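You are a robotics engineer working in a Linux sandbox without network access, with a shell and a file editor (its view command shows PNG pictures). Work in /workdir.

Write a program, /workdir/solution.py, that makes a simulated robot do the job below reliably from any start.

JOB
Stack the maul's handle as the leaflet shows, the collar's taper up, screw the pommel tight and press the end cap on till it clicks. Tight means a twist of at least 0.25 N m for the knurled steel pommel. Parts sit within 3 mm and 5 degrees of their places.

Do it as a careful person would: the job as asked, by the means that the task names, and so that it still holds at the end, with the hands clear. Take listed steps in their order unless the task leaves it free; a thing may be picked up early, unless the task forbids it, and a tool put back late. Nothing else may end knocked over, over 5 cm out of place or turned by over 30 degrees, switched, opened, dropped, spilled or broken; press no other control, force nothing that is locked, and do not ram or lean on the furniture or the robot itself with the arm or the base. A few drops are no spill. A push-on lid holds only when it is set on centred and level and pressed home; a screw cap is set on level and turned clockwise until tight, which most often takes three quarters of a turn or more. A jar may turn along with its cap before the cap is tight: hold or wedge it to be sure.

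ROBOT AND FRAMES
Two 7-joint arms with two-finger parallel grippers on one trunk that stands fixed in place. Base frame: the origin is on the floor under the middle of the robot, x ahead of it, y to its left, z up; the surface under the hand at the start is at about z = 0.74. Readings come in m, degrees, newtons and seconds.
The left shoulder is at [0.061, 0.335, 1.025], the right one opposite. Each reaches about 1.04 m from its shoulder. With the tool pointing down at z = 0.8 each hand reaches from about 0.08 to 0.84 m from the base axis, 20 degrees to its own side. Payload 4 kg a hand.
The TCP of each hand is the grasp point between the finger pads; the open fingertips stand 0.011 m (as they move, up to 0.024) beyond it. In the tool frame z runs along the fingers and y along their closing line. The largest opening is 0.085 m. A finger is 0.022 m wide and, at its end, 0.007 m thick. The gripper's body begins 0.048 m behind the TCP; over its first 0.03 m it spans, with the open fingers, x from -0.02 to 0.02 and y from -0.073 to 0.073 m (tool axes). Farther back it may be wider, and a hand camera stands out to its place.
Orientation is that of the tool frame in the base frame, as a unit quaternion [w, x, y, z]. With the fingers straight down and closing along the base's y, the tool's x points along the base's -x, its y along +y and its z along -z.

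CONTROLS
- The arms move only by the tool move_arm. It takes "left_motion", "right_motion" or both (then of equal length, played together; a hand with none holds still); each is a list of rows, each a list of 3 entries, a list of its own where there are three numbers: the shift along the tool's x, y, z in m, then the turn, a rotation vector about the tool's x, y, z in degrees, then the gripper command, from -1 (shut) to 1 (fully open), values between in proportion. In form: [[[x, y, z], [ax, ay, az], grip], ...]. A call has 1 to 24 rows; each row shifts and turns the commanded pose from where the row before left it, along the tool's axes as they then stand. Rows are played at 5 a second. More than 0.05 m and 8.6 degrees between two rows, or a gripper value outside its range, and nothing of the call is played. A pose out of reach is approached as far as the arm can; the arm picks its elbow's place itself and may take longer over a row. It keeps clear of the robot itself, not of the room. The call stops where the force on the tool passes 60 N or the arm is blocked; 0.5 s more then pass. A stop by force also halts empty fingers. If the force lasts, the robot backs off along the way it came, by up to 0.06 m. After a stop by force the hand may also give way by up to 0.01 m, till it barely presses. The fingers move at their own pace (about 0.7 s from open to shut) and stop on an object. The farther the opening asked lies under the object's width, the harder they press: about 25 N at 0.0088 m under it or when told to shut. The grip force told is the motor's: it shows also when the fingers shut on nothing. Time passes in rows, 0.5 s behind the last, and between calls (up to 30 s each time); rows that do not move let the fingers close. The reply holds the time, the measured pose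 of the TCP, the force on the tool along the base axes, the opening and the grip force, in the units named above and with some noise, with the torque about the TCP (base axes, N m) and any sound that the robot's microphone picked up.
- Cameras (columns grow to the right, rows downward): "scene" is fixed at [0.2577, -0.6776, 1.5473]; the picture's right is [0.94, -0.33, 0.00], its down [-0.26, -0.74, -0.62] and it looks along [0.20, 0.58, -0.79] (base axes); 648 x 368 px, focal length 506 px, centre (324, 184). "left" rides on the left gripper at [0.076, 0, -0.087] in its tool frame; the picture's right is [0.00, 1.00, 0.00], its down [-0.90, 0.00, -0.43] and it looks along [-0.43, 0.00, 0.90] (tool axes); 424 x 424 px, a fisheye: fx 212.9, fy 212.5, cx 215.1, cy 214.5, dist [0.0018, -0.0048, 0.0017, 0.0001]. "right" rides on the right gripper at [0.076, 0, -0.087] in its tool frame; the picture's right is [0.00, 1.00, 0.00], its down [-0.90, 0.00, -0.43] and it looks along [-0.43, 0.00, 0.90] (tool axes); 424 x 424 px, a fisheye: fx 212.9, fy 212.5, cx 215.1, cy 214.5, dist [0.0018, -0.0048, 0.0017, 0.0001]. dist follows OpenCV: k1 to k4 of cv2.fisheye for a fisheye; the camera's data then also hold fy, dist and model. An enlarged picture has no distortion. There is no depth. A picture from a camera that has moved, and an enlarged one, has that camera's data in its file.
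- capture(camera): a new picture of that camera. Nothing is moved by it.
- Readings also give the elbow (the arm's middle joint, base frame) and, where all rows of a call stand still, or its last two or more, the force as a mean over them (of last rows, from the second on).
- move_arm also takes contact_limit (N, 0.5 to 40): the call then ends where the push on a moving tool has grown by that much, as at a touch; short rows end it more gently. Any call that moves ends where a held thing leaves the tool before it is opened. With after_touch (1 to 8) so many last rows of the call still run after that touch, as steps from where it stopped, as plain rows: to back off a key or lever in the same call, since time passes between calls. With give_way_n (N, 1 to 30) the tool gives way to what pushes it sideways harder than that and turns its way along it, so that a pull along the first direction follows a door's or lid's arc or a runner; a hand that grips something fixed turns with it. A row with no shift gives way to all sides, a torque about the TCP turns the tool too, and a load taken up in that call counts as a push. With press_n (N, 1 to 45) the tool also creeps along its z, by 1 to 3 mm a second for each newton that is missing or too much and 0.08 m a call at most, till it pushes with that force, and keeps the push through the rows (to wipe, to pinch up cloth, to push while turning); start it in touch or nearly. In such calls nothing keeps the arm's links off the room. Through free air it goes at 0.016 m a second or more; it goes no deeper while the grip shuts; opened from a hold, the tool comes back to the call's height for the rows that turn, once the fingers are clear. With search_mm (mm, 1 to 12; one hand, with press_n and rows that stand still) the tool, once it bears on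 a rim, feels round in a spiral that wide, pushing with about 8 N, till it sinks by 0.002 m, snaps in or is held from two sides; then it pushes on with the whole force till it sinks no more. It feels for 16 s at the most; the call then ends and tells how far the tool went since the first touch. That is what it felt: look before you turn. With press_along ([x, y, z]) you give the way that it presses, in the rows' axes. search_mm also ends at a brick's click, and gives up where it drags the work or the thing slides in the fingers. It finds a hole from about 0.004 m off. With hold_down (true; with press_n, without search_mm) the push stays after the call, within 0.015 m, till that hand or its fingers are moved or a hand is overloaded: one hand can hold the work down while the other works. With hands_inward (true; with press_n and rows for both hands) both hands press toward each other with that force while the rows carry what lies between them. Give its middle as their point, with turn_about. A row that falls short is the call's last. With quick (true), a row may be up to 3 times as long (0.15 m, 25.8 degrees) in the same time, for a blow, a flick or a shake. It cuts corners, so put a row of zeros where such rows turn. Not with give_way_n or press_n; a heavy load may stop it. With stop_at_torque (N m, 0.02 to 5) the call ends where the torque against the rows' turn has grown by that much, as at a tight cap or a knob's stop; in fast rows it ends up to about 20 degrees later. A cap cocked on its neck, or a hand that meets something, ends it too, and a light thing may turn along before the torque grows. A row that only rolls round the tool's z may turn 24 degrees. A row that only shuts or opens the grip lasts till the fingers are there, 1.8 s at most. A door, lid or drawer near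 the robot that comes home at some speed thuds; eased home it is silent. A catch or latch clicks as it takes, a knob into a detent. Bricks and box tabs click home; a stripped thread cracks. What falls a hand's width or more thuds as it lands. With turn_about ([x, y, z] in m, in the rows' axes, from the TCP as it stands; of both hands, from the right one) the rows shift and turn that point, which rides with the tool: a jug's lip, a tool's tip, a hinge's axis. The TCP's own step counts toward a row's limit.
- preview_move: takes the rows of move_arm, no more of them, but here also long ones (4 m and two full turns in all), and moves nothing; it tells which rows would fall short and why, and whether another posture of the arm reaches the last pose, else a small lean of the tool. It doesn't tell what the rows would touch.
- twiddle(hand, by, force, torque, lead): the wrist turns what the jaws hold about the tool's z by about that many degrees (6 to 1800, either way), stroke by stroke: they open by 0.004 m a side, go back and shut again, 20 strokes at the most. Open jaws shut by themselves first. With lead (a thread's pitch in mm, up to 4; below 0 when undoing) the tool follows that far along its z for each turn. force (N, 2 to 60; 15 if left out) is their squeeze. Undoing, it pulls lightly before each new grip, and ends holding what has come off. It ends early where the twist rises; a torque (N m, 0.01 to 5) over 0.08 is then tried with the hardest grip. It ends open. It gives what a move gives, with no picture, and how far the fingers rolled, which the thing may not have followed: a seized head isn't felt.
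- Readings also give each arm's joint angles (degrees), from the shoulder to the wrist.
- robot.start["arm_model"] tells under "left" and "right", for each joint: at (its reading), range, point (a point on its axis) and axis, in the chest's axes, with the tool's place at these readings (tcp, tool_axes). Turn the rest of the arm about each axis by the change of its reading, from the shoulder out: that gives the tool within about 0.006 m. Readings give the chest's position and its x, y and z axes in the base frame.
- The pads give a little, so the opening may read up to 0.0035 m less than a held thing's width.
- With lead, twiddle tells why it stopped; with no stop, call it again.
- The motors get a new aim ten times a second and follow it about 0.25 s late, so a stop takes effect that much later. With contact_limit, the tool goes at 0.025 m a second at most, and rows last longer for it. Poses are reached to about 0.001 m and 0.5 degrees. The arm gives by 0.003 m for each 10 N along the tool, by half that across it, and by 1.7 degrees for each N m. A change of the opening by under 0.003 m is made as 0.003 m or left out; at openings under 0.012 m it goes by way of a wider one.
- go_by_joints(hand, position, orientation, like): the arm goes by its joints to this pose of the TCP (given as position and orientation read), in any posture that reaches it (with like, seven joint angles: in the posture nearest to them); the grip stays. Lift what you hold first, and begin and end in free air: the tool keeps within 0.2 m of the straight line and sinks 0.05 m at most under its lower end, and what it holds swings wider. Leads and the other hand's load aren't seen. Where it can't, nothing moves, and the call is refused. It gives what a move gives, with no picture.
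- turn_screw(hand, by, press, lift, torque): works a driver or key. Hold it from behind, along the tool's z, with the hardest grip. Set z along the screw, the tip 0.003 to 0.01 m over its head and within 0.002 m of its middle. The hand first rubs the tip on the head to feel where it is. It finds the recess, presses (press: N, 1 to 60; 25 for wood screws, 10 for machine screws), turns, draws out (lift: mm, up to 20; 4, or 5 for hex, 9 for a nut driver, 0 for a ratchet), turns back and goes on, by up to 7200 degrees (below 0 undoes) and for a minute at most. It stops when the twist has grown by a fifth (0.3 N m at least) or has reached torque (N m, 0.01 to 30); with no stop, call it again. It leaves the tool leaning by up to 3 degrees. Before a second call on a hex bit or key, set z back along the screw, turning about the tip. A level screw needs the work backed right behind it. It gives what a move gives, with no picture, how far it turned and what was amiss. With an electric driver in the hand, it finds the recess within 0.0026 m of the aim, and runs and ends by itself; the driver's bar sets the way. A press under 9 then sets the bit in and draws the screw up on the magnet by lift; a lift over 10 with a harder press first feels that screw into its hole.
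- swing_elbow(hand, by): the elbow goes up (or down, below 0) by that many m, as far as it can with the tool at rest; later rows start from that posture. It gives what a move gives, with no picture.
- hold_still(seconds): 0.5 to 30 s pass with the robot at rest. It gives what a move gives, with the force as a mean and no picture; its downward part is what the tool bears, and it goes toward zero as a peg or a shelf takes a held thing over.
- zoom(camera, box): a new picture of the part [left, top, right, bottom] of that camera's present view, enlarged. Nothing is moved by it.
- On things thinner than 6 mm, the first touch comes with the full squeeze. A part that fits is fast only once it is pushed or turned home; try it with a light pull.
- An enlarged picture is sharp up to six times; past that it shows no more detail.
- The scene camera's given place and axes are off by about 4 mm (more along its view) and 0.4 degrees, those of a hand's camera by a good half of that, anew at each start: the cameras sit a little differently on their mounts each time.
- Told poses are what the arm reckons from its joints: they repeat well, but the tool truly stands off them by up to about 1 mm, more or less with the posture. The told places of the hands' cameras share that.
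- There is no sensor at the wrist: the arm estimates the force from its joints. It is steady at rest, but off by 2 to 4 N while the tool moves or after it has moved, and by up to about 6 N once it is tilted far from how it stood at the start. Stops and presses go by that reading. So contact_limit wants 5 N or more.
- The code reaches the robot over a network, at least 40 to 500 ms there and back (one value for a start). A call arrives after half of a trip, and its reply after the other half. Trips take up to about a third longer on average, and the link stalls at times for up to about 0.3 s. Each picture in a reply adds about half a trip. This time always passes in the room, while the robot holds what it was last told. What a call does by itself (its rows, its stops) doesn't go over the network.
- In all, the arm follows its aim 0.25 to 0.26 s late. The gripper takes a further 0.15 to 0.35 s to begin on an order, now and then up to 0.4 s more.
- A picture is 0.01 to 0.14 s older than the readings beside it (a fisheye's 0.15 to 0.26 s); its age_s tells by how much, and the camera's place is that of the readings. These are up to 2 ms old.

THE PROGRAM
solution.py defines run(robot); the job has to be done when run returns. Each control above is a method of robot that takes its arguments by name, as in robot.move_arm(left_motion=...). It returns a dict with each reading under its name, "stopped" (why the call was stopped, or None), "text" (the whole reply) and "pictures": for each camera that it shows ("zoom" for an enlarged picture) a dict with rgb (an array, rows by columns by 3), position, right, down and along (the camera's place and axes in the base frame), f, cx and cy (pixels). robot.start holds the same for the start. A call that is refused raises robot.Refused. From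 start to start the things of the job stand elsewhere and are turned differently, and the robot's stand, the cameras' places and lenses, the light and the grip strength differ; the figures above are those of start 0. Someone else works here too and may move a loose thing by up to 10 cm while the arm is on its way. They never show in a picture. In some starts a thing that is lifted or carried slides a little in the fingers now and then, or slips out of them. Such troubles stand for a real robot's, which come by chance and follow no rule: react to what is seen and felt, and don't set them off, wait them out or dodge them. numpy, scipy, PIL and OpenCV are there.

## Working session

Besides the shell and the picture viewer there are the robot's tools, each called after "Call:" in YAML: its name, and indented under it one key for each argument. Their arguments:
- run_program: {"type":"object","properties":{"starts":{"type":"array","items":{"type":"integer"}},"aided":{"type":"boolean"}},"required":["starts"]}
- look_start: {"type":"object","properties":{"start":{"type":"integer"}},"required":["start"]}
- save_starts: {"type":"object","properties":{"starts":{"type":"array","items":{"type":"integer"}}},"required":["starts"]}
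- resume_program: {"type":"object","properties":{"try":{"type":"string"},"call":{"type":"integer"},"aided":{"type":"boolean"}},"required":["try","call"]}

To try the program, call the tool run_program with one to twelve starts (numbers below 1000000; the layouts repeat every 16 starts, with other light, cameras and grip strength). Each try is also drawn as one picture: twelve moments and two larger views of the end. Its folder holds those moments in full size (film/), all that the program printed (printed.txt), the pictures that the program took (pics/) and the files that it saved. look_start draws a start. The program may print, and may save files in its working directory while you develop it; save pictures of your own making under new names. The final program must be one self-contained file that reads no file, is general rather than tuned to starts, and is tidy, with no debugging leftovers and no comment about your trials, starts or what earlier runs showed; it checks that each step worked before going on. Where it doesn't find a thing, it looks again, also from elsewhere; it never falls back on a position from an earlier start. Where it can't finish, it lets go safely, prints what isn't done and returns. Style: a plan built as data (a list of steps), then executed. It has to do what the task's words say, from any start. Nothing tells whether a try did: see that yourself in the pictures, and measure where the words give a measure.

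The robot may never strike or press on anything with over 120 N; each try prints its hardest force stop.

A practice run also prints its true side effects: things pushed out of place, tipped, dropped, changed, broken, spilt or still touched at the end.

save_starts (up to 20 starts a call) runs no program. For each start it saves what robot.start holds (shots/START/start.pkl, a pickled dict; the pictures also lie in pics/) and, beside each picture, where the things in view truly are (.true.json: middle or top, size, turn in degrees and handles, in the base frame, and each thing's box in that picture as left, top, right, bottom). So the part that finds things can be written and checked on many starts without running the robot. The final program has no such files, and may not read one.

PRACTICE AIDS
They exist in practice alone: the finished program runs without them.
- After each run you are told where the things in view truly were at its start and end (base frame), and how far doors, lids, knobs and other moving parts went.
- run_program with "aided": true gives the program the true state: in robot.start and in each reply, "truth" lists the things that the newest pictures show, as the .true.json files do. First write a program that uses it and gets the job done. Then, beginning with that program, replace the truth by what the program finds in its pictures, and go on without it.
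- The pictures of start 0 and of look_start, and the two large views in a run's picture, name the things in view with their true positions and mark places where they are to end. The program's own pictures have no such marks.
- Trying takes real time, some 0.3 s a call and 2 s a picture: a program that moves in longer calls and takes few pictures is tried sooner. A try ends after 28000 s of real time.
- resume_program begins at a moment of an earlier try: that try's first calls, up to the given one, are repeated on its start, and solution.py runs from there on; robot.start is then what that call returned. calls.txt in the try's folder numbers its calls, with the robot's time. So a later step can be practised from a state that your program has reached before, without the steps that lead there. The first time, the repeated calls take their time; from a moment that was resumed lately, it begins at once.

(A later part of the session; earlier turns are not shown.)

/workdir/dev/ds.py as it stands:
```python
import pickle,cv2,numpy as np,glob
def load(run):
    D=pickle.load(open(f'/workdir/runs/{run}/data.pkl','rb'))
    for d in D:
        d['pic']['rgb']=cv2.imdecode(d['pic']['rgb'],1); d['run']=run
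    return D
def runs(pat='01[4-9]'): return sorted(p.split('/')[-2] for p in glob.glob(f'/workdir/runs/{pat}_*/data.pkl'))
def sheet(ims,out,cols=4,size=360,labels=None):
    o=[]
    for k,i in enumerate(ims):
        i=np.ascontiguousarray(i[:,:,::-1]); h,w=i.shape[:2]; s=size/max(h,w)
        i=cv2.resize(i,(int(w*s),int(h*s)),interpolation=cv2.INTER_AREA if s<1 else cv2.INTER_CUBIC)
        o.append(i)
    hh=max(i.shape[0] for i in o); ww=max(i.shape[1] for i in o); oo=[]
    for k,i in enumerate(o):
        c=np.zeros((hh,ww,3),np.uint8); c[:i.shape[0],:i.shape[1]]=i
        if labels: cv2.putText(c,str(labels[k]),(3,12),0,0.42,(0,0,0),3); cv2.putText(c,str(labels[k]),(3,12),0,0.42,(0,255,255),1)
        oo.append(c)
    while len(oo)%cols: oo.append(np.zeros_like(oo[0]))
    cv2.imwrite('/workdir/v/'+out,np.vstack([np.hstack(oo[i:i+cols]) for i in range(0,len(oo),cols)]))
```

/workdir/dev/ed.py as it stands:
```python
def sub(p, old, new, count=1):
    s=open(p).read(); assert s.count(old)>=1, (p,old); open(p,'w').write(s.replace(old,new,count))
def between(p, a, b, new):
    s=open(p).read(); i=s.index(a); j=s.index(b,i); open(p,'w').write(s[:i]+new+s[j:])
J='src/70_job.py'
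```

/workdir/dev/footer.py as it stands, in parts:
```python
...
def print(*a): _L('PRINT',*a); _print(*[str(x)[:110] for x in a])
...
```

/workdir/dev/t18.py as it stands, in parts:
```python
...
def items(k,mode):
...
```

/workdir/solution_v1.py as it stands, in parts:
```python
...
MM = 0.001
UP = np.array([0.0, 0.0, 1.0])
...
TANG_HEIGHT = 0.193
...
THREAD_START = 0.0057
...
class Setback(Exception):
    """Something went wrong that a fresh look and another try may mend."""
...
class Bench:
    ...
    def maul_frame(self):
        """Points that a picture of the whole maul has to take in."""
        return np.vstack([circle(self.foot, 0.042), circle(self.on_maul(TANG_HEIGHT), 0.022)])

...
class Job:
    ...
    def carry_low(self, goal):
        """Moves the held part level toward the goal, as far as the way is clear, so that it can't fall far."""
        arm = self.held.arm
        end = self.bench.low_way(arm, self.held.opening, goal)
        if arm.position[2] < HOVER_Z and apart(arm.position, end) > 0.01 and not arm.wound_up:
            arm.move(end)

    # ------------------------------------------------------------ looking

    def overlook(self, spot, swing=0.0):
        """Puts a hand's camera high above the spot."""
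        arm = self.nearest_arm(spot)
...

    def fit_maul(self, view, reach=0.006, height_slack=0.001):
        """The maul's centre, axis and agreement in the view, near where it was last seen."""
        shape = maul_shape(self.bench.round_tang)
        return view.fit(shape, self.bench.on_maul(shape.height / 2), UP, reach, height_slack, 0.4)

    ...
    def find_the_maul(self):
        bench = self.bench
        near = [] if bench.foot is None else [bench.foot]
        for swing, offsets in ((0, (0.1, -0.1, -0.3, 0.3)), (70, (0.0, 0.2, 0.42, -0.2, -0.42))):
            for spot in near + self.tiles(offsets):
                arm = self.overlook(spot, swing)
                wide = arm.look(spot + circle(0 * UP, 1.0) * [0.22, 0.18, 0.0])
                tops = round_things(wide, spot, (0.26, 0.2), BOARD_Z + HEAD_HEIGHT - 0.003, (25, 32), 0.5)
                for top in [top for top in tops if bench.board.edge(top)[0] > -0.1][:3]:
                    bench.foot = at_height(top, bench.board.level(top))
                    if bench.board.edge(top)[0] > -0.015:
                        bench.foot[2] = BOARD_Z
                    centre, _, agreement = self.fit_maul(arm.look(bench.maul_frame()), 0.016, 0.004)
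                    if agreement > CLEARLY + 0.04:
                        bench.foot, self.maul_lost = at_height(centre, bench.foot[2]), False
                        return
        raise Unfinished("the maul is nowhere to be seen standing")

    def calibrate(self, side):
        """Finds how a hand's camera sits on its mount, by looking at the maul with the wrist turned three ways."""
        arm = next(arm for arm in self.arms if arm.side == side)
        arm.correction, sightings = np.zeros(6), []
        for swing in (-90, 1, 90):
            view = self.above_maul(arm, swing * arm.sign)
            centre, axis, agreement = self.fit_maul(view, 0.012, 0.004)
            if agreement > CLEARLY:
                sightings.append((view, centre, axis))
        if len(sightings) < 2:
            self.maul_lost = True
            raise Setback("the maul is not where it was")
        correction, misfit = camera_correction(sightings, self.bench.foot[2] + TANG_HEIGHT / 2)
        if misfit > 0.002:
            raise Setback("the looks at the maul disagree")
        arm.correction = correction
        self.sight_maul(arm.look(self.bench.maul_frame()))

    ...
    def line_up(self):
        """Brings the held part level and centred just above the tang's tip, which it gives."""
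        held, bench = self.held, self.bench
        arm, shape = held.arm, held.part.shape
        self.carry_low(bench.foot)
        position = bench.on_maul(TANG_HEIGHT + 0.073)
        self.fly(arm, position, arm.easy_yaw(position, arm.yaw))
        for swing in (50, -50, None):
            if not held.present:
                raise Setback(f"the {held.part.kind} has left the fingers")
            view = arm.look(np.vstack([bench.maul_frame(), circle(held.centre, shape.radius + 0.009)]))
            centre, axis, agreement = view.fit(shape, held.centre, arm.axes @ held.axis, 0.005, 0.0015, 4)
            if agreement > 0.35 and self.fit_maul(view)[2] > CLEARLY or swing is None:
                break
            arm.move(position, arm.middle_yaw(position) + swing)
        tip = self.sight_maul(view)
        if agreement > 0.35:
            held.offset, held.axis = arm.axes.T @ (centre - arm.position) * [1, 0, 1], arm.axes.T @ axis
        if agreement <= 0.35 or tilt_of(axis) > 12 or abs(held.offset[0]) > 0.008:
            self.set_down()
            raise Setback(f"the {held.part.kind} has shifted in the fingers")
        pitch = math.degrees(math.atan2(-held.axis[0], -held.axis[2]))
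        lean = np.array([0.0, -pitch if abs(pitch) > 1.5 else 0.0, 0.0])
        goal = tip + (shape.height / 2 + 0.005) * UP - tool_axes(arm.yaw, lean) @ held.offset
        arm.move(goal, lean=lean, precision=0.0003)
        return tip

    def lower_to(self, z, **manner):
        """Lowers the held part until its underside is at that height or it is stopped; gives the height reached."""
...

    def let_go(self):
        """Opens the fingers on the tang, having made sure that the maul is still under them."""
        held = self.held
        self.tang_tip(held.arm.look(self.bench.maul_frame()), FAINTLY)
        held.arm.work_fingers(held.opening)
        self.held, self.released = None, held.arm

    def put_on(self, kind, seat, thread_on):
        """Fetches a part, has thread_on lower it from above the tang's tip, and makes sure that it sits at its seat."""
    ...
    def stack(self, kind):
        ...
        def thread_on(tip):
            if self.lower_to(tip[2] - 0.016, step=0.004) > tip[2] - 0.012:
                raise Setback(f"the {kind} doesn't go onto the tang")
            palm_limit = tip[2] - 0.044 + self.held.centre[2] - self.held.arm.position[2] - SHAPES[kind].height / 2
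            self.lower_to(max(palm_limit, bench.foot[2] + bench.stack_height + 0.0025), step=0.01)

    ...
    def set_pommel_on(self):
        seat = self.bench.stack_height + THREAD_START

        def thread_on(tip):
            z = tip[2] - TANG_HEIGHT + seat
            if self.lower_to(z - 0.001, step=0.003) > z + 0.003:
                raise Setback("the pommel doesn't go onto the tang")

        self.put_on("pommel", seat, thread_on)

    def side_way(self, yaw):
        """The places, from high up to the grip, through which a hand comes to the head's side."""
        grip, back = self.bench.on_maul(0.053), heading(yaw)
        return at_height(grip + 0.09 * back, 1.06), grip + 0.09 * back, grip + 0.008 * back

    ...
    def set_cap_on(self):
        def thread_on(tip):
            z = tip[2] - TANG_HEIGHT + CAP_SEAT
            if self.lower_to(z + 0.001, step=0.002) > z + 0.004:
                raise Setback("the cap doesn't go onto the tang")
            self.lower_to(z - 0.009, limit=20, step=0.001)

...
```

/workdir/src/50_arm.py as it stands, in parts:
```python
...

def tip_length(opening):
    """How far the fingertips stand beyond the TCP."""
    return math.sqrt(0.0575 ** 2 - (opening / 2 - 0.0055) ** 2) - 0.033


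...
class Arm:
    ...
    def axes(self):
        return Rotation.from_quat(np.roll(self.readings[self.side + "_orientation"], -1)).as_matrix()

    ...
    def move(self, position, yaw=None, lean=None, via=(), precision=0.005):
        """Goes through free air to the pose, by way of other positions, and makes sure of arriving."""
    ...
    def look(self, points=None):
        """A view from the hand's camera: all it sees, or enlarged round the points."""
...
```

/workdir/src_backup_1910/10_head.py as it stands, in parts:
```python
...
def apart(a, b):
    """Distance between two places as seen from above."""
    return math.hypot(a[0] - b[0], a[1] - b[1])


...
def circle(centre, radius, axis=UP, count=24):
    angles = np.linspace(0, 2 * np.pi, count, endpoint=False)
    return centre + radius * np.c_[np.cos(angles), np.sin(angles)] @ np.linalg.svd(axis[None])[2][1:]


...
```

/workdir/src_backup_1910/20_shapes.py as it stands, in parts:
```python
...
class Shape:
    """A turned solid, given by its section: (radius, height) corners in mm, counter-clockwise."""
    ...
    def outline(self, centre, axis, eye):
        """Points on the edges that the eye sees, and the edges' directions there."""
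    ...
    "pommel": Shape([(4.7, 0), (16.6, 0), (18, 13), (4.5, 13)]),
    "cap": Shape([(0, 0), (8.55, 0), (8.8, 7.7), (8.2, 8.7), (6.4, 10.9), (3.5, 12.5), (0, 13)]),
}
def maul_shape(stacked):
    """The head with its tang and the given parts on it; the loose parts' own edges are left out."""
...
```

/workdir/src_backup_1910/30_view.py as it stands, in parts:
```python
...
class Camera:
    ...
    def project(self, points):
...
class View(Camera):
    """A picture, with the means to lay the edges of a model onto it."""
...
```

```bash
cd /workdir && python - <<'EOF'
import glob,re,collections
st=collections.defaultdict(list)
for f in sorted(glob.glob('runs/0[2-4]*/log.txt')):
    kind=None
    for l in open(f):
        m=re.search(r'picked (\w+) ([\d.]+) (\[.*\])',l)
        if m: kind=m.group(1); po=eval(m.group(3))
        m=re.search(r'lined (\[.*?\]) ([\d.]+) miss (\[.*\])',l)
        if m and kind: st[kind].append((float(m.group(2)),round(eval(m.group(1))[0]-po[0],1),eval(m.group(1))[0]))
import numpy as np
for k,v in st.items():
    v=np.array(v); print(k,len(v),'tilt pct',np.percentile(v[:,0],[50,75,90,97]).round(1),'dx mean/sd',v[:,1].mean().round(2),v[:,1].std().round(2))
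print(st['cap'])
EOF
grep -l "doesn't go onto" runs/*/printed.txt; cat dev/stress3.py; ls dev
```

```text
collar 34 tilt pct [0.4 0.5 0.6 0.8] dx mean/sd 0.15 0.43
black 65 tilt pct [2.4 3.4 3.6 3.7] dx mean/sd 0.12 0.53
red 65 tilt pct [2.3 2.7 3.1 3.2] dx mean/sd -0.18 0.53
shim 63 tilt pct [1.2 1.6 2.  2.8] dx mean/sd -0.08 0.64
orange 64 tilt pct [1.  2.2 2.7 3.2] dx mean/sd -0.2 0.56
cream 64 tilt pct [0.9 1.5 2.3 2.9] dx mean/sd -0.42 0.56
pommel 30 tilt pct [0.5 0.6 0.9 1. ] dx mean/sd -0.27 0.41
cap 29 tilt pct [2.  2.5 2.8 3.3] dx mean/sd 0.11 0.45
[(1.7, -0.3, -0.0), (3.0, -0.2, -0.7), (2.4, 0.6, 0.3), (1.4, 0.2, 0.1), (2.4, -0.4, 0.1), (1.5, 0.2, 0.9), (2.3, -0.1, 0.6), (1.9, 0.1, 0.4), (2.0, 0.2, -0.5), (0.8, -0.2, 0.6), (2.1, 0.0, -0.4), (2.2, -0.1, -0.6), (2.1, 0.8, 0.4), (2.5, 0.2, 0.0), (2.0, 0.0, -0.3), (1.9, 0.4, -0.6), (1.7, -0.5, -0.1), (1.7, 0.7, 1.0), (1.9, 0.1, 0.1), (2.0, 0.1, -0.2), (1.6, 0.3, -0.4), (3.4, 1.1, 0.9), (3.3, 1.0, 0.8), (2.7, -0.5, -1.3), (2.7, 0.3, -0.4), (1.3, -0.5, -0.4), (1.7, 0.2, 0.2), (2.7, 0.4, -0.7), (2.6, -0.9, 0.0)]
runs/019_start17/printed.txt
runs/033_start50/printed.txt
runs/039_start206/printed.txt

# ---- dev only: fault injection: shims dropped on the way
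_DROP={'stack part 4 (shim)':0.5,'stack part 9 (shim)':1.0}
_c2=carry_out
def carry_out(job,step):
    _ST['drop']=_DROP.get(step.name)
    return _c2(job,step)
_lu=Job.line_up
def _line_up(job):
    how,_ST['drop']=_ST.get('drop'),None
    if how:
        a=job.held.arm; e=job.bench.low_way(a,job.held.opening,job.bench.foot); d=e-a.position
        if np.linalg.norm(d)<0.03: d=0.04*unit(at_height(a.position-job.bench.foot,0)); how=1
        a.move(a.position+how*d)
        _L('DROP',how,a.position); a.work_fingers(0.06); a.work_fingers(0.0)
        raise Setback('dropped on purpose')
    return _lu(job)
Job.line_up=_line_up
base.py
cal.pkl
ds.py
ed.py
feat.pkl
footer.py
grid.py
lib.py
sol_dev_backup.py
stress1.py
stress2.py
stress3.py
sum.sh
t1.py
t10.py
t11.py
t12.py
t13.py
t14.py
t15.py
t16.py
t17.py
t18.py
t19.py
t2.py
t20.py
t21.py
t22.py
t23.py
t24.py
t3.py
t30.py
t4.py
t5.py
t6.py
t7.py
t8.py
t9.py
x1.py
x10.py
x2.py
x20.py
x3.py
x4.py
x5.py
x6.py
x7.py
x8.py
x9.py
```

```bash
cd /workdir && cat dev/lib.py | head -20; cat > dev/t40.py <<'EOF'
import glob,pickle,sys
exec(''.join(open(f).read() for f in sorted(glob.glob('src/*.py'))))
import collections
R=collections.defaultdict(list)
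kinds=sys.argv[1].split(',')
for f in sorted(glob.glob('runs/0[2-4]*/data.pkl')):
    for d in pickle.load(open(f,'rb')):
        if 'line_up' not in d['tag'] or not d['held'] or d['held'][0] not in kinds or not d['truth']: continue
        kind,off,ax=d['held']; P,A=d['pose']
        pic=dict(d['pic']); pic['rgb']=cv2.imdecode(pic['rgb'],1); v=View(pic,d['corr'])
        c0=P+A@off
        ts=[t for t in d['truth'] if 'centre' in t and kind in t['name']]; th=[t for t in d['truth'] if 'head' in t['name']]
        if not ts or not th: continue
        t=min(ts,key=lambda t:np.linalg.norm(t['centre']-c0))
        if np.linalg.norm(t['centre']-c0)>0.01: continue
        ms=maul_shape([k for k in d['stacked'] if k!='cap'])
        mc,ma,_=v.fit(ms,d['foot']+ms.height/2*UP,UP,0.006,0.001,0.4); tip=mc+ma*TANG_HEIGHT/2
        true=A.T@(np.array(t['centre'])-np.array(th[0]['centre']))
        sh=SHAPES[kind]
        for name,(hs,tsl) in dict(a=(0.0015,4),b=(0.0015,0.3),c=(0.0005,0.3),d=(0.0005,4)).items():
            c,a,ag=v.fit(sh,c0,A@ax,0.005,hs,tsl)
            o=A.T@(c-P); a=A.T@a
            e=(A.T@(P+A@(o*[1,0,1])-tip)-true)[:2]*1000
            R[kind,name].append([e[0],e[1],o[1]*1000,(o[2]-off[2])*1000,math.degrees(math.atan2(-a[0],-a[2])),math.degrees(math.atan2(-a[1],-a[2])),ag,t.get('tilt',0)])
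        e=(A.T@(c0-tip)-true)[:2]*1000; R[kind,'pick'].append([e[0],e[1],0,0,0,0,0,0])
np.set_printoptions(suppress=True,linewidth=200)
print('ex ey oy dz pitch roll agree truetilt')
for k,v in sorted(R.items()):
    v=np.array(v); print(k,len(v),'mean',v.mean(0).round(2),'sd',v.std(0).round(2))
EOF
python dev/t40.py cap,pommel,black,shim,cream
```

```text
import glob
from ds import *
for _f in sorted(glob.glob('/workdir/src/[1-4]*.py')): exec(compile(open(_f).read(),_f,'exec'))
def draw(v,pts,img=None,col=(0,255,0),k=2):
    if img is None: img=cv2.resize(v.rgb,None,fx=k,fy=k,interpolation=cv2.INTER_CUBIC)
    for u in v.project(pts): cv2.circle(img,(int((u[0]+.5)*k*8-4),int((u[1]+.5)*k*8-4)),6,col,-1,cv2.LINE_AA,3)
    return img
def kind_of(t):
    for k in SHAPES:
        if k in t['name']: return k
def target(d,zmin=0,zmax=0.8):
    p=d['pose'][0]
    u=[t for t in d['truth'] if d['name'] in t['name'] and zmin<t['centre'][2]<zmax]
    return min(u,key=lambda t:apart(t['centre'],p)) if u else None
ex ey oy dz pitch roll agree truetilt
('black', 'a') 65 mean [ 0.19  0.04 -0.03  0.21  1.35  0.17  0.71  0.38] sd [0.57 0.74 0.52 0.66 1.59 1.2  0.06 0.55]
('black', 'b') 65 mean [ 0.06  0.04 -0.04  0.5   0.27  0.21  0.7   0.38] sd [0.59 0.74 0.53 0.6  0.49 0.28 0.07 0.55]
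('black', 'c') 65 mean [ 0.26  0.04 -0.02  0.2   0.33  0.21  0.69  0.38] sd [0.59 0.74 0.51 0.24 0.5  0.28 0.07 0.55]
('black', 'd') 65 mean [ 0.29  0.04 -0.02  0.08  1.5   0.15  0.7   0.38] sd [0.61 0.74 0.52 0.22 1.45 1.15 0.06 0.55]
('black', 'pick') 65 mean [0.06 0.04 0.   0.   0.   0.   0.   0.  ] sd [0.65 0.74 0.   0.   0.   0.   0.   0.  ]
('cap', 'a') 32 mean [-4.06  1.14 -0.08  0.07 -2.05  0.15  0.72  0.34] sd [14.72 11.84  0.44  0.6   0.58  0.46  0.08  0.47]
('cap', 'b') 32 mean [-4.07  1.14 -0.08  0.14 -0.55 -0.04  0.71  0.34] sd [14.77 11.84  0.43  0.55  0.53  0.2   0.08  0.47]
('cap', 'c') 32 mean [-4.01  1.14 -0.09  0.05 -0.55 -0.04  0.71  0.34] sd [14.76 11.84  0.43  0.08  0.53  0.2   0.08  0.47]
('cap', 'd') 32 mean [-4.03  1.14 -0.09  0.04 -1.96  0.05  0.72  0.34] sd [14.75 11.84  0.44  0.1   0.56  0.48  0.08  0.47]
('cap', 'pick') 32 mean [-4.16  1.14  0.    0.    0.    0.    0.    0.  ] sd [14.8  11.84  0.    0.    0.    0.    0.    0.  ]
('cream', 'a') 64 mean [ 0.11  0.15 -0.18  0.76 -0.02 -0.12  0.68  0.28] sd [0.58 0.62 0.44 0.58 1.04 0.84 0.05 0.45]
('cream', 'b') 64 mean [ 0.27  0.15 -0.16  0.61 -0.11 -0.    0.66  0.28] sd [0.63 0.62 0.43 0.59 0.26 0.28 0.05 0.45]
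('cream', 'c') 64 mean [ 0.54  0.15 -0.13  0.26 -0.02 -0.    0.64  0.28] sd [0.58 0.62 0.42 0.25 0.26 0.27 0.05 0.45]
('cream', 'd') 64 mean [ 0.5   0.15 -0.14  0.23  0.47 -0.06  0.66  0.28] sd [0.57 0.62 0.43 0.18 1.14 0.86 0.05 0.45]
('cream', 'pick') 64 mean [0.53 0.15 0.   0.   0.   0.   0.   0.  ] sd [0.63 0.62 0.   0.   0.   0.   0.   0.  ]
('pommel', 'a') 30 mean [-0.06  0.13 -0.18  0.56 -0.35 -0.25  0.7   0.43] sd [0.6  0.71 0.41 0.45 0.28 0.3  0.06 0.5 ]
('pommel', 'b') 30 mean [ 0.02  0.13 -0.18  0.47 -0.19 -0.17  0.7   0.43] sd [0.57 0.71 0.41 0.48 0.28 0.22 0.07 0.5 ]
('pommel', 'c') 30 mean [ 0.16  0.13 -0.18  0.27 -0.11 -0.18  0.69  0.43] sd [0.56 0.71 0.41 0.27 0.28 0.23 0.07 0.5 ]
('pommel', 'd') 30 mean [ 0.19  0.13 -0.2   0.25 -0.06 -0.31  0.69  0.43] sd [0.59 0.71 0.41 0.17 0.39 0.36 0.07 0.5 ]
('pommel', 'pick') 30 mean [0.22 0.13 0.   0.   0.   0.   0.   0.  ] sd [0.77 0.71 0.   0.   0.   0.   0.   0.  ]
('shim', 'a') 70 mean [ 2.91 -1.91  0.03  0.14 -0.1   0.06  0.77  0.81] sd [10.79 14.74  0.51  0.61  1.08  1.18  0.06  0.7 ]
('shim', 'b') 70 mean [ 2.77 -1.91  0.02  0.32 -0.24 -0.08  0.77  0.81] sd [10.74 14.74  0.52  0.77  0.29  0.25  0.06  0.7 ]
('shim', 'c') 70 mean [ 2.9  -1.91  0.02  0.15 -0.17 -0.08  0.76  0.81] sd [10.76 14.74  0.52  0.27  0.31  0.25  0.07  0.7 ]
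('shim', 'd') 70 mean [ 2.98 -1.91  0.03  0.03  0.03  0.07  0.76  0.81] sd [10.77 14.74  0.51  0.15  1.16  1.18  0.06  0.7 ]
('shim', 'pick') 70 mean [ 2.94 -1.91  0.    0.    0.    0.    0.    0.  ] sd [10.72 14.74  0.    0.    0.    0.    0.    0.  ]
```

```bash
cd /workdir && python - <<'EOF'
s=open('dev/t40.py').read()
s=s.replace("        sh=SHAPES[kind]\n","        sh=SHAPES[kind]\n        if np.linalg.norm((A.T@(c0-tip)-true)[:2])>0.005: continue\n")
s=s.replace("dict(a=(0.0015,4),b=(0.0015,0.3),c=(0.0005,0.3),d=(0.0005,4))","dict(a=(0.0015,4))")
s=s.replace("t.get('tilt',0)])\n        e=","t.get('tilt',0),e[1]+o[1]*1000,e[1]+o[1]*500,(A.T@(mc-th[0]['centre']))[0]*1000,(A.T@(mc-th[0]['centre']))[1]*1000, e[0]+(A.T@(tip-mc))[0]*1000, e[1]+o[1]*1000+(A.T@(tip-mc))[1]*1000])\n        e=")
s=s.replace("; R[kind,'pick'].append([e[0],e[1],0,0,0,0,0,0])","")
s=s.replace("print('ex ey oy dz pitch roll agree truetilt')","print('ex ey oy dz pitch roll agree truetilt ey+oy ey+oy/2 mx my ex_mc ey_mc')")
s=s.replace("print(k,len(v),'mean',v.mean(0).round(2),'sd',v.std(0).round(2))","print(k,len(v));print('  mean',v.mean(0).round(2));print('  sd  ',v.std(0).round(2))")
open('dev/t40.py','w').write(s)
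EOF
python dev/t40.py cap,pommel,black,shim,cream,collar
```

```text
ex ey oy dz pitch roll agree truetilt ey+oy ey+oy/2 mx my ex_mc ey_mc
('black', 'a') 65
  mean [ 0.19  0.04 -0.03  0.21  1.35  0.17  0.71  0.38  0.01  0.03  0.31 -0.02  0.19  0.06]
  sd   [0.57 0.74 0.52 0.66 1.59 1.2  0.06 0.55 0.55 0.6  0.71 0.68 0.52 0.49]
('cap', 'a') 29
  mean [ 0.49  0.36 -0.11  0.09 -2.06  0.13  0.72  0.34  0.26  0.31  0.24 -0.25  0.46  0.23]
  sd   [0.58 0.71 0.45 0.62 0.61 0.47 0.08 0.48 0.65 0.64 0.52 0.55 0.59 0.5 ]
('collar', 'a') 34
  mean [ 0.25  0.01  0.21  0.1   0.25 -0.06  0.6   0.21  0.22  0.11  0.02 -0.17  0.24  0.19]
  sd   [0.49 0.71 0.5  0.37 0.27 0.29 0.05 0.4  0.45 0.54 0.65 0.81 0.52 0.41]
('cream', 'a') 64
  mean [ 0.11  0.15 -0.18  0.76 -0.02 -0.12  0.68  0.28 -0.03  0.06  0.2  -0.13  0.1  -0.01]
  sd   [0.58 0.62 0.44 0.58 1.04 0.84 0.05 0.45 0.52 0.53 0.68 0.62 0.49 0.5 ]
('pommel', 'a') 30
  mean [-0.06  0.13 -0.18  0.56 -0.35 -0.25  0.7   0.43 -0.05  0.04  0.17 -0.21  0.03 -0.06]
  sd   [0.6  0.71 0.41 0.45 0.28 0.3  0.06 0.5  0.56 0.6  0.68 0.62 0.58 0.5 ]
('shim', 'a') 64
  mean [ 0.04  0.1   0.06  0.17 -0.11 -0.07  0.77  0.77  0.16  0.13  0.15 -0.14  0.02  0.16]
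  sd   [0.65 0.67 0.52 0.57 1.11 1.04 0.06 0.63 0.46 0.51 0.72 0.7  0.66 0.43]
```

```bash
cd /workdir && cat > dev/t41.py <<'EOF'
import glob,pickle,sys
exec(''.join(open(f).read() for f in sorted(glob.glob('src/*.py'))))
S=[]
for f in sorted(glob.glob('runs/0[2-4]*/data.pkl')):
    for d in pickle.load(open(f,'rb')):
        if d['held'] and d['held'][0]=='cap' and 'line_up' in d['tag'] and d['truth']: S.append(('held',d))
        elif not d['held'] and 'inspect' in d['tag'] and len(d['stacked'])==12 and d['truth']: S.append(('hover',d))
pickle.dump(S,open('dev/caps.pkl','wb')); print(len(S))
ims=[]
for tag,d in S[:16:1]:
    pic=dict(d['pic']); pic['rgb']=cv2.imdecode(pic['rgb'],1); v=View(pic,d['corr'])
    t=[t for t in d['truth'] if 'cap' in t['name']]
    if not t: continue
    c,a,ag=v.fit(SHAPES['cap'],np.array(t[0]['centre']),UP,0.004,0.0015,0.1)
    k=3; img=cv2.resize(v.rgb,None,fx=k,fy=k,interpolation=cv2.INTER_CUBIC)
    img=np.clip(255*(img/255.)**0.6,0,255).astype(np.uint8)
    for u in v.project(SHAPES['cap'].outline(c,a,v.eye)[0]): cv2.circle(img,(int((u[0]+.5)*k*8-4),int((u[1]+.5)*k*8-4)),6,(0,255,0),-1,cv2.LINE_AA,3)
    u=v.project(c)*k; r=int(np.linalg.norm(v.project(c+0.014*v.axes[:,0])*k-u))
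    ims.append(cv2.resize(cv2.getRectSubPix(img,(2*r,2*r),tuple(u)),(480,480))[...,::-1])
cv2.imwrite('v/a.png',np.vstack([np.hstack(ims[i:i+3]) for i in (0,3)]))
EOF
python dev/t41.py
```

```text
65
```

View /workdir/v/a.png

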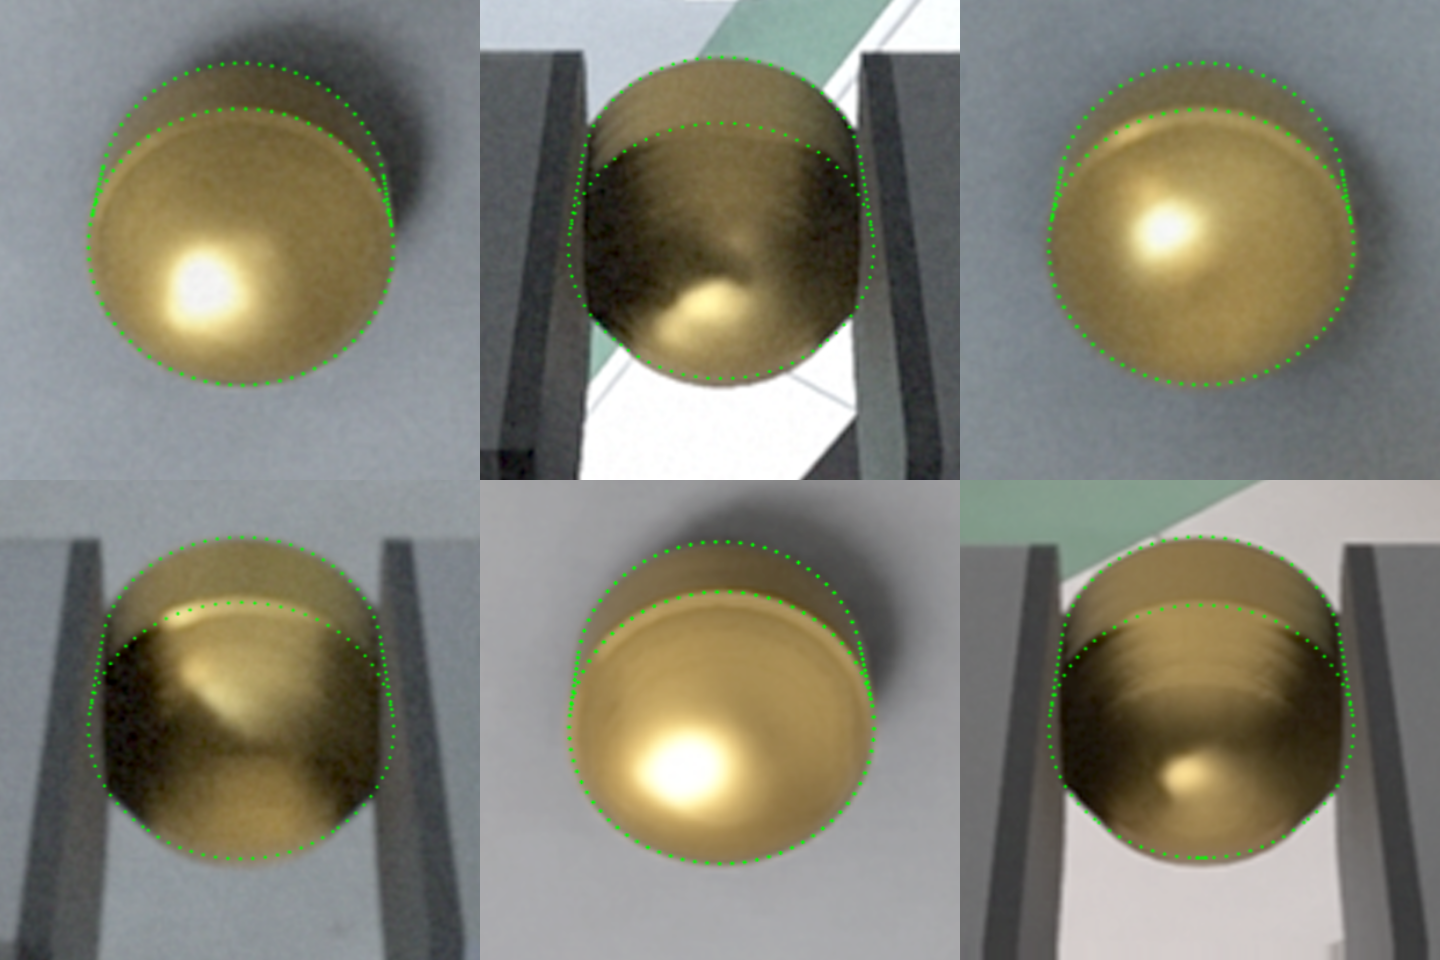

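```bash
cd /workdir && cat > dev/t42.py <<'EOF'
import glob,pickle,sys
exec(''.join(open(f).read() for f in sorted(glob.glob('src/*.py'))))
S=pickle.load(open('dev/caps.pkl','rb'))
V=[]
for tag,d in S:
    pic=dict(d['pic']); pic['rgb']=cv2.imdecode(pic['rgb'],1); v=View(pic,d['corr'])
    t=[t for t in d['truth'] if 'cap' in t['name']]; th=[t for t in d['truth'] if 'head' in t['name']]
    if not t: continue
    if tag=='held':
        ms=maul_shape(d['stacked']); mc,ma,_=v.fit(ms,d['foot']+ms.height/2*UP,UP,0.006,0.001,0.4)
        if apart(mc,th[0]['centre'])>0.004: continue
        V.append((tag,d,v,t[0],mc-th[0]['centre']))
    else: V.append((tag,d,v,t[0],0))
np.set_printoptions(suppress=True,linewidth=200)
base=[(0, 0), (8.55, 0), (8.8, 7.7)]
for dome in ([(8.2, 8.7), (6.4, 10.9), (3.5, 12.5), (0, 13)],[(8.2,9.0),(6.5,11.3),(3.5,12.7),(0,13)],[(8.2,9.2),(6.5,11.5),(3.6,12.8),(0,13)],[(8.2, 8.7), (7.6,9.9),(6.2, 11.7), (3.5, 12.8), (0, 13)],[(8.1,9.2),(6.9,11.0),(5.2,12.3),(3,12.9),(0,13)]):
    sh=Shape(base+dome); H=[];O=[]
    for tag,d,v,t,me in V:
        P,A=d['pose']
        if tag=='held':
            c,a,ag=v.fit(sh,P+A@d['held'][1],A@d['held'][2],0.005,0.0015,4); e=A.T@(c-t['centre']-me*[1,1,0])*1000; a=A.T@a
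            H.append([*e,math.degrees(math.atan2(-a[0],-a[2])),ag])
        else:
            c,a,ag=v.fit(sh,np.array(t['centre']),UP,0.004,0.0007,0.5); O.append([*(A.T@(c-t['centre'])*1000),ag])
    print(dome); print('  held',np.mean(H,0).round(2),np.std(H,0).round(2),' hover',np.mean(O,0).round(2))
EOF
python dev/t42.py
```

```text
[(8.2, 8.7), (6.4, 10.9), (3.5, 12.5), (0, 13)]
  held [ 0.46  0.23 -0.54 -2.06  0.72] [0.59 0.5  0.69 0.61 0.08]  hover [ 0.44 -0.05 -0.78  0.76]
[(8.2, 9.0), (6.5, 11.3), (3.5, 12.7), (0, 13)]
  held [ 0.51  0.28 -0.69 -1.2   0.61] [0.63 0.55 0.83 1.69 0.05]  hover [ 0.44 -0.04 -0.77  0.57]
[(8.2, 9.2), (6.5, 11.5), (3.6, 12.8), (0, 13)]
  held [ 0.04  0.27 -0.09  2.93  0.63] [0.61 0.59 0.71 2.63 0.06]  hover [ 0.23 -0.05 -0.57  0.55]
[(8.2, 8.7), (7.6, 9.9), (6.2, 11.7), (3.5, 12.8), (0, 13)]
  held [ 0.59  0.21 -0.78 -1.29  0.63] [0.65 0.52 0.82 0.69 0.06]  hover [ 0.45 -0.05 -0.91  0.59]
[(8.1, 9.2), (6.9, 11.0), (5.2, 12.3), (3, 12.9), (0, 13)]
  held [ 0.3   0.23 -0.25 -1.72  0.74] [0.61 0.5  0.68 0.52 0.07]  hover [ 0.44 -0.05 -0.79  0.76]
```

```bash
cd /workdir && python - <<'EOF'
s=open('dev/t42.py').read()
s=s[:s.index("base=[")]+'''
V=V[::2]+V[1::4]
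def ev(p):
    sh=Shape([(0,0),(p[0],0),(p[1],p[2]),(p[3],p[4]),(p[5],p[6]),(p[7],p[8]),(3,p[9]-0.3),(0,p[9])]); H=[];O=[]
    for tag,d,v,t,me in V:
        P,A=d['pose']
        if tag=='held':
            c,a,ag=v.fit(sh,P+A@d['held'][1],A@d['held'][2],0,0.0015,4); e=A.T@(c-t['centre']-me*[1,1,0])*1000; a=A.T@a
            H.append([*e,math.degrees(math.atan2(-a[0],-a[2])),ag])
        else:
            c,a,ag=v.fit(sh,np.array(t['centre']),UP,0.002,0.0007,0.5); O.append([*(A.T@(c-t['centre'])*1000),ag])
    return np.mean(H,0),np.std(H,0),np.mean(O,0)
for p in ([8.55,8.8,7.7,8.1,9.2,6.9,11.0,5.2,12.3,13],[8.55,8.8,7.7,8.1,9.4,7.0,11.2,5.3,12.5,13.2],[8.55,8.8,7.7,8.1,9.5,7.1,11.3,5.4,12.7,13.4],[8.55,8.8,8,8.1,9.7,7.0,11.4,5.3,12.7,13.4],[8.7,8.8,8,8.1,9.7,7.0,11.4,5.3,12.7,13.4],[8.7,8.9,8,8.2,9.7,7.1,11.4,5.4,12.7,13.4],[8.6,8.85,7.9,8.2,9.5,7.1,11.2,5.4,12.5,13],[8.8,8.9,8,8.2,9.6,7.1,11.3,5.4,12.5,13]):
    r=ev(p); print(p,*[x.round(2) for x in r])
'''
open('dev/t43.py','w').write(s)
EOF
python dev/t43.py
```

```text
[8.55, 8.8, 7.7, 8.1, 9.2, 6.9, 11.0, 5.2, 12.3, 13] [ 0.33  0.24 -0.3  -0.16  0.59] [0.66 0.51 0.71 2.64 0.05] [ 0.48 -0.03 -0.8   0.62]
[8.55, 8.8, 7.7, 8.1, 9.4, 7.0, 11.2, 5.3, 12.5, 13.2] [-0.32  0.26  0.3   8.65  0.66] [0.7  0.53 0.8  4.49 0.07] [ 0.26 -0.03 -0.55  0.56]
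[8.55, 8.8, 7.7, 8.1, 9.5, 7.1, 11.3, 5.4, 12.7, 13.4] [-0.62  0.24  0.76  8.47  0.67] [0.72 0.51 0.83 4.48 0.07] [ 0.22 -0.03 -0.5   0.56]
[8.55, 8.8, 8, 8.1, 9.7, 7.0, 11.4, 5.3, 12.7, 13.4] [-0.67  0.25  0.83  8.75  0.67] [0.72 0.52 0.81 4.16 0.07] [ 0.23 -0.04 -0.41  0.56]
[8.7, 8.8, 8, 8.1, 9.7, 7.0, 11.4, 5.3, 12.7, 13.4] [-1.17  0.26  1.43  8.07  0.68] [0.73 0.52 0.82 4.29 0.07] [ 0.05 -0.03 -0.19  0.56]
[8.7, 8.9, 8, 8.2, 9.7, 7.1, 11.4, 5.4, 12.7, 13.4] [-1.31  0.25  1.71  8.11  0.66] [0.72 0.52 0.82 4.53 0.07] [ 0.02 -0.03  0.01  0.56]
[8.6, 8.85, 7.9, 8.2, 9.5, 7.1, 11.2, 5.4, 12.5, 13] [-0.65  0.24  0.94  9.    0.65] [0.64 0.52 0.76 3.94 0.06] [ 0.23 -0.04 -0.26  0.56]
[8.8, 8.9, 8, 8.2, 9.6, 7.1, 11.3, 5.4, 12.5, 13] [-1.4   0.25  1.92  8.14  0.65] [0.7  0.52 0.8  4.8  0.07] [-0.04 -0.03  0.19  0.57]
```

```bash
cd /workdir && grep -H -E "left the (tool|fingers)|has shifted|not where it was|missed|lies otherwise|met something" runs/0[2-4]*/printed.txt | grep -v -E "^runs/0(2[6-9]|3[0-8])" | cut -c6-150; ls -d runs/0[2-4]* | sed 's/_start.*//' | uniq -c | tr '\n' ' '; cat dev/stress1.py dev/stress2.py
```

```text
020_start23/printed.txt:stack part 2 (black): the fingers missed the black
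020_start28/printed.txt:stack part 6 (cream): the fingers missed the cream
020_start29/printed.txt:stack part 1 (collar): the right arm was stopped: stopped in row 1 (right hand): the held thing left the tool;
023_start33/printed.txt:stack part 7 (orange): the fingers missed the orange
023_start34/printed.txt:stack part 1 (collar): the fingers missed the collar
023_start36/printed.txt:stack part 6 (cream): the fingers missed the cream
023_start38/printed.txt:stack part 2 (black): the black is not where it was
023_start38/printed.txt:stack part 3 (red): the fingers missed the red
023_start42/printed.txt:stack part 3 (red): the fingers missed the red
023_start43/printed.txt:stack part 2 (black): the black is not where it was
025_start36/printed.txt:stack part 5 (orange): the fingers missed the orange
025_start38/printed.txt:stack part 1 (collar): the right arm was stopped: stopped in row 1 (right hand): the held thing left the tool;
025_start38/printed.txt:set the cap on: the right arm was stopped: stopped in row 3 (right hand): the held thing left the tool; the co
039_start200/printed.txt:stack part 1 (collar): the collar is not where it was
039_start202/printed.txt:stack part 6 (cream): the left arm was stopped: stopped in row 9 (left hand): the held thing left the tool; the commande
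039_start207/printed.txt:stack part 1 (collar): the right arm was stopped: stopped in row 5 (right hand): the held thing left the tool; the comma
      9 runs/020       1 runs/021       2 runs/022       8 runs/023       1 runs/024       3 runs/025       1 runs/026       1 runs/027       1 runs/028       1 runs/029       2 runs/030       2 runs/031       2 runs/032       2 runs/033       2 runs/034       1 runs/035       1 runs/036       1 runs/037       3 runs/038       8 runs/039       1 runs/040       1 runs/041 
# ---- dev only: fault injection: pretend the maul moved; drop parts low
_FAKE={'stack part 3 (red)':(0.05,0.04),'stack part 9 (shim)':(-0.03,-0.06),'screw the pommel tight':(0.0,0.06),'set the cap on':(0.06,-0.03)}
_DROP={'stack part 1 (collar)','stack part 4 (shim)','set the pommel on','stack part 6 (cream)'}
_c2=carry_out
def carry_out(job,step):
    _ST['fake']=_FAKE.get(step.name); _ST['drop']=step.name in _DROP
    if step.name.startswith('screw'): _fake(job)
    return _c2(job,step)
def _fake(job):
    if _ST.get('fake'):
        job.bench.foot=job.bench.foot+np.r_[_ST['fake'],0]; _ST['fake']=None; _L('FAKE')
_lu=Job.line_up
def _line_up(job):
    if _ST.get('drop'):
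        _ST['drop']=False; a=job.held.arm; _L('DROP'); a.work_fingers(0.06); a.work_fingers(0.0)
        raise Setback('dropped on purpose')
    if job.held.arm.position[2]<HOVER_Z: job.carry_low(job.bench.foot); job.held.arm.rise()
    _fake(job); return _lu(job)
Job.line_up=_line_up

# ---- dev only: fault injection: drop parts from height
_DROP={'stack part 1 (collar)':'high','stack part 2 (black)':'high','stack part 4 (shim)':'tang','stack part 5 (orange)':'tang','stack part 7 (orange)':'high','stack part 9 (shim)':'high','set the pommel on':'high','set the cap on':'high','stack part 10 (red)':'tang'}
_c2=carry_out
def carry_out(job,step):
    _ST['drop']=_DROP.get(step.name)
    return _c2(job,step)
_lu=Job.line_up
def _line_up(job):
    how,_ST['drop']=_ST.get('drop'),None
    if how:
        a=job.held.arm; job.carry_low(job.bench.foot); a.rise()
        if how=='tang':
            p=job.bench.on_maul(TANG_HEIGHT+0.073); job.fly(a,p,a.easy_yaw(p,a.yaw))
        _L('DROP',how,a.position); a.work_fingers(0.06); a.work_fingers(0.0)
        raise Setback('dropped on purpose '+how)
    return _lu(job)
Job.line_up=_line_up
```

```bash
cd /workdir
python - <<'EOF'
exec(open('dev/ed.py').read())
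sub('src/20_shapes.py','(8.2, 8.7), (6.4, 10.9), (3.5, 12.5), (0, 13)]),','(8.1, 9.2), (6.9, 11), (5.2, 12.3), (3, 12.9), (0, 13)]),')
sub(J,'''    def fit_maul(self, view, reach=0.006, height_slack=0.001):''','''    def fit_maul(self, view, reach=0.006, height_slack=0.001, tilt_slack=0.15):''')
sub(J,'''UP, reach, height_slack, 0.4)''','''UP, reach, height_slack, tilt_slack)''')
sub(J,'''self.fit_maul(arm.look(bench.maul_frame()), 0.016, 0.004)''','''self.fit_maul(arm.look(bench.maul_frame()), 0.016, 0.004, 0.4)''')
sub(J,'''self.fit_maul(view, 0.012, 0.004)''','''self.fit_maul(view, 0.012, 0.004, 0.4)''')
sub(J,'''held.offset, held.axis = arm.axes.T @ (centre - arm.position) * [1, 0, 1], arm.axes.T @ axis''','''held.offset, held.axis = arm.axes.T @ (centre - arm.position), arm.axes.T @ axis''')
sub(J,'''        pitch = math.degrees(math.atan2(-held.axis[0], -held.axis[2]))
        lean = np.array([0.0, -pitch if abs(pitch) > 1.5 else 0.0, 0.0])
''','''        # A dome shows its tilt less clearly than a flat face does.
        pitch, doubt = levelling_pitch(held.axis), 4.0 if held.part.kind == "cap" else 1.5
        lean = np.array([0.0, pitch if abs(pitch) > doubt else 0.0, 0.0])
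''')
sub('src/50_arm.py','''def tip_length(opening):''','''def levelling_pitch(axis):
    """The lean about the closing line that sets upright an axis given in the tool's axes."""
    return -math.degrees(math.atan2(-axis[0], -axis[2]))


def tip_length(opening):''')
sub(J,'''    def let_go(self):''','''    def ease_on(self, z, slack, step):
        """Lowers the held part over the tang to that height; if it catches above the slack, tries a little aside."""
        arm = self.held.arm
        start = arm.position
        for aside in circle(0 * UP, 0.0008, count=5):
            if self.lower_to(z, step=step) < z + slack:
                return
            arm.move(start + aside, precision=0.0003)
        if self.lower_to(z, step=step) > z + slack:
            raise Setback(f"the {self.held.part.kind} doesn't go onto the tang")

    def let_go(self):''')
sub(J,'''            if self.lower_to(tip[2] - 0.016, step=0.004) > tip[2] - 0.012:
                raise Setback(f"the {kind} doesn't go onto the tang")
''','''            self.ease_on(tip[2] - 0.016, 0.004, step=0.004)
''')
between(J,'''        seat = self.bench.stack_height + THREAD_START
''','''    def side_way''','''        seat = self.bench.stack_height + THREAD_START
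        self.put_on("pommel", seat, lambda tip: self.ease_on(tip[2] - TANG_HEIGHT + seat - MM, 0.004, step=0.003))

''')
sub(J,'''            if self.lower_to(z + 0.001, step=0.002) > z + 0.004:
                raise Setback("the cap doesn't go onto the tang")
''','''            self.ease_on(z + MM, 0.003, step=0.002)
''')
between(J,'''        arm = self.held.arm
        start = arm.position
        for aside''','''    def let_go''','''        arm = self.held.arm
        for number, place in enumerate([arm.position, *circle(arm.position, 0.0008, count=5)]):
            if number:
                arm.move(place, precision=0.0003)
            if self.lower_to(z, step=step) < z + slack:
                return
        raise Setback(f"the {self.held.part.kind} doesn't go onto the tang")

''')
s=open('dev/t40.py').read().replace("UP,0.006,0.001,0.4); tip","UP,0.006,0.001,0.15); tip"); open('dev/t40.py','w').write(s)
EOF
python dev/t40.py cap,pommel,black
```

```text
ex ey oy dz pitch roll agree truetilt ey+oy ey+oy/2 mx my ex_mc ey_mc
('black', 'a') 65
  mean [ 0.2   0.04 -0.03  0.21  1.35  0.17  0.71  0.38  0.01  0.03  0.31 -0.02  0.19  0.06]
  sd   [0.57 0.74 0.52 0.66 1.59 1.2  0.06 0.55 0.55 0.6  0.71 0.68 0.53 0.48]
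('cap', 'a') 29
  mean [ 0.32  0.37 -0.11  0.39 -1.72  0.15  0.74  0.34  0.25  0.31  0.24 -0.25  0.29  0.23]
  sd   [0.64 0.71 0.45 0.65 0.52 0.51 0.07 0.48 0.65 0.64 0.52 0.55 0.62 0.5 ]
('pommel', 'a') 30
  mean [-0.06  0.14 -0.18  0.56 -0.35 -0.25  0.7   0.43 -0.05  0.04  0.17 -0.21  0.03 -0.06]
  sd   [0.61 0.71 0.41 0.45 0.28 0.3  0.06 0.5  0.55 0.6  0.69 0.62 0.59 0.5 ]
```

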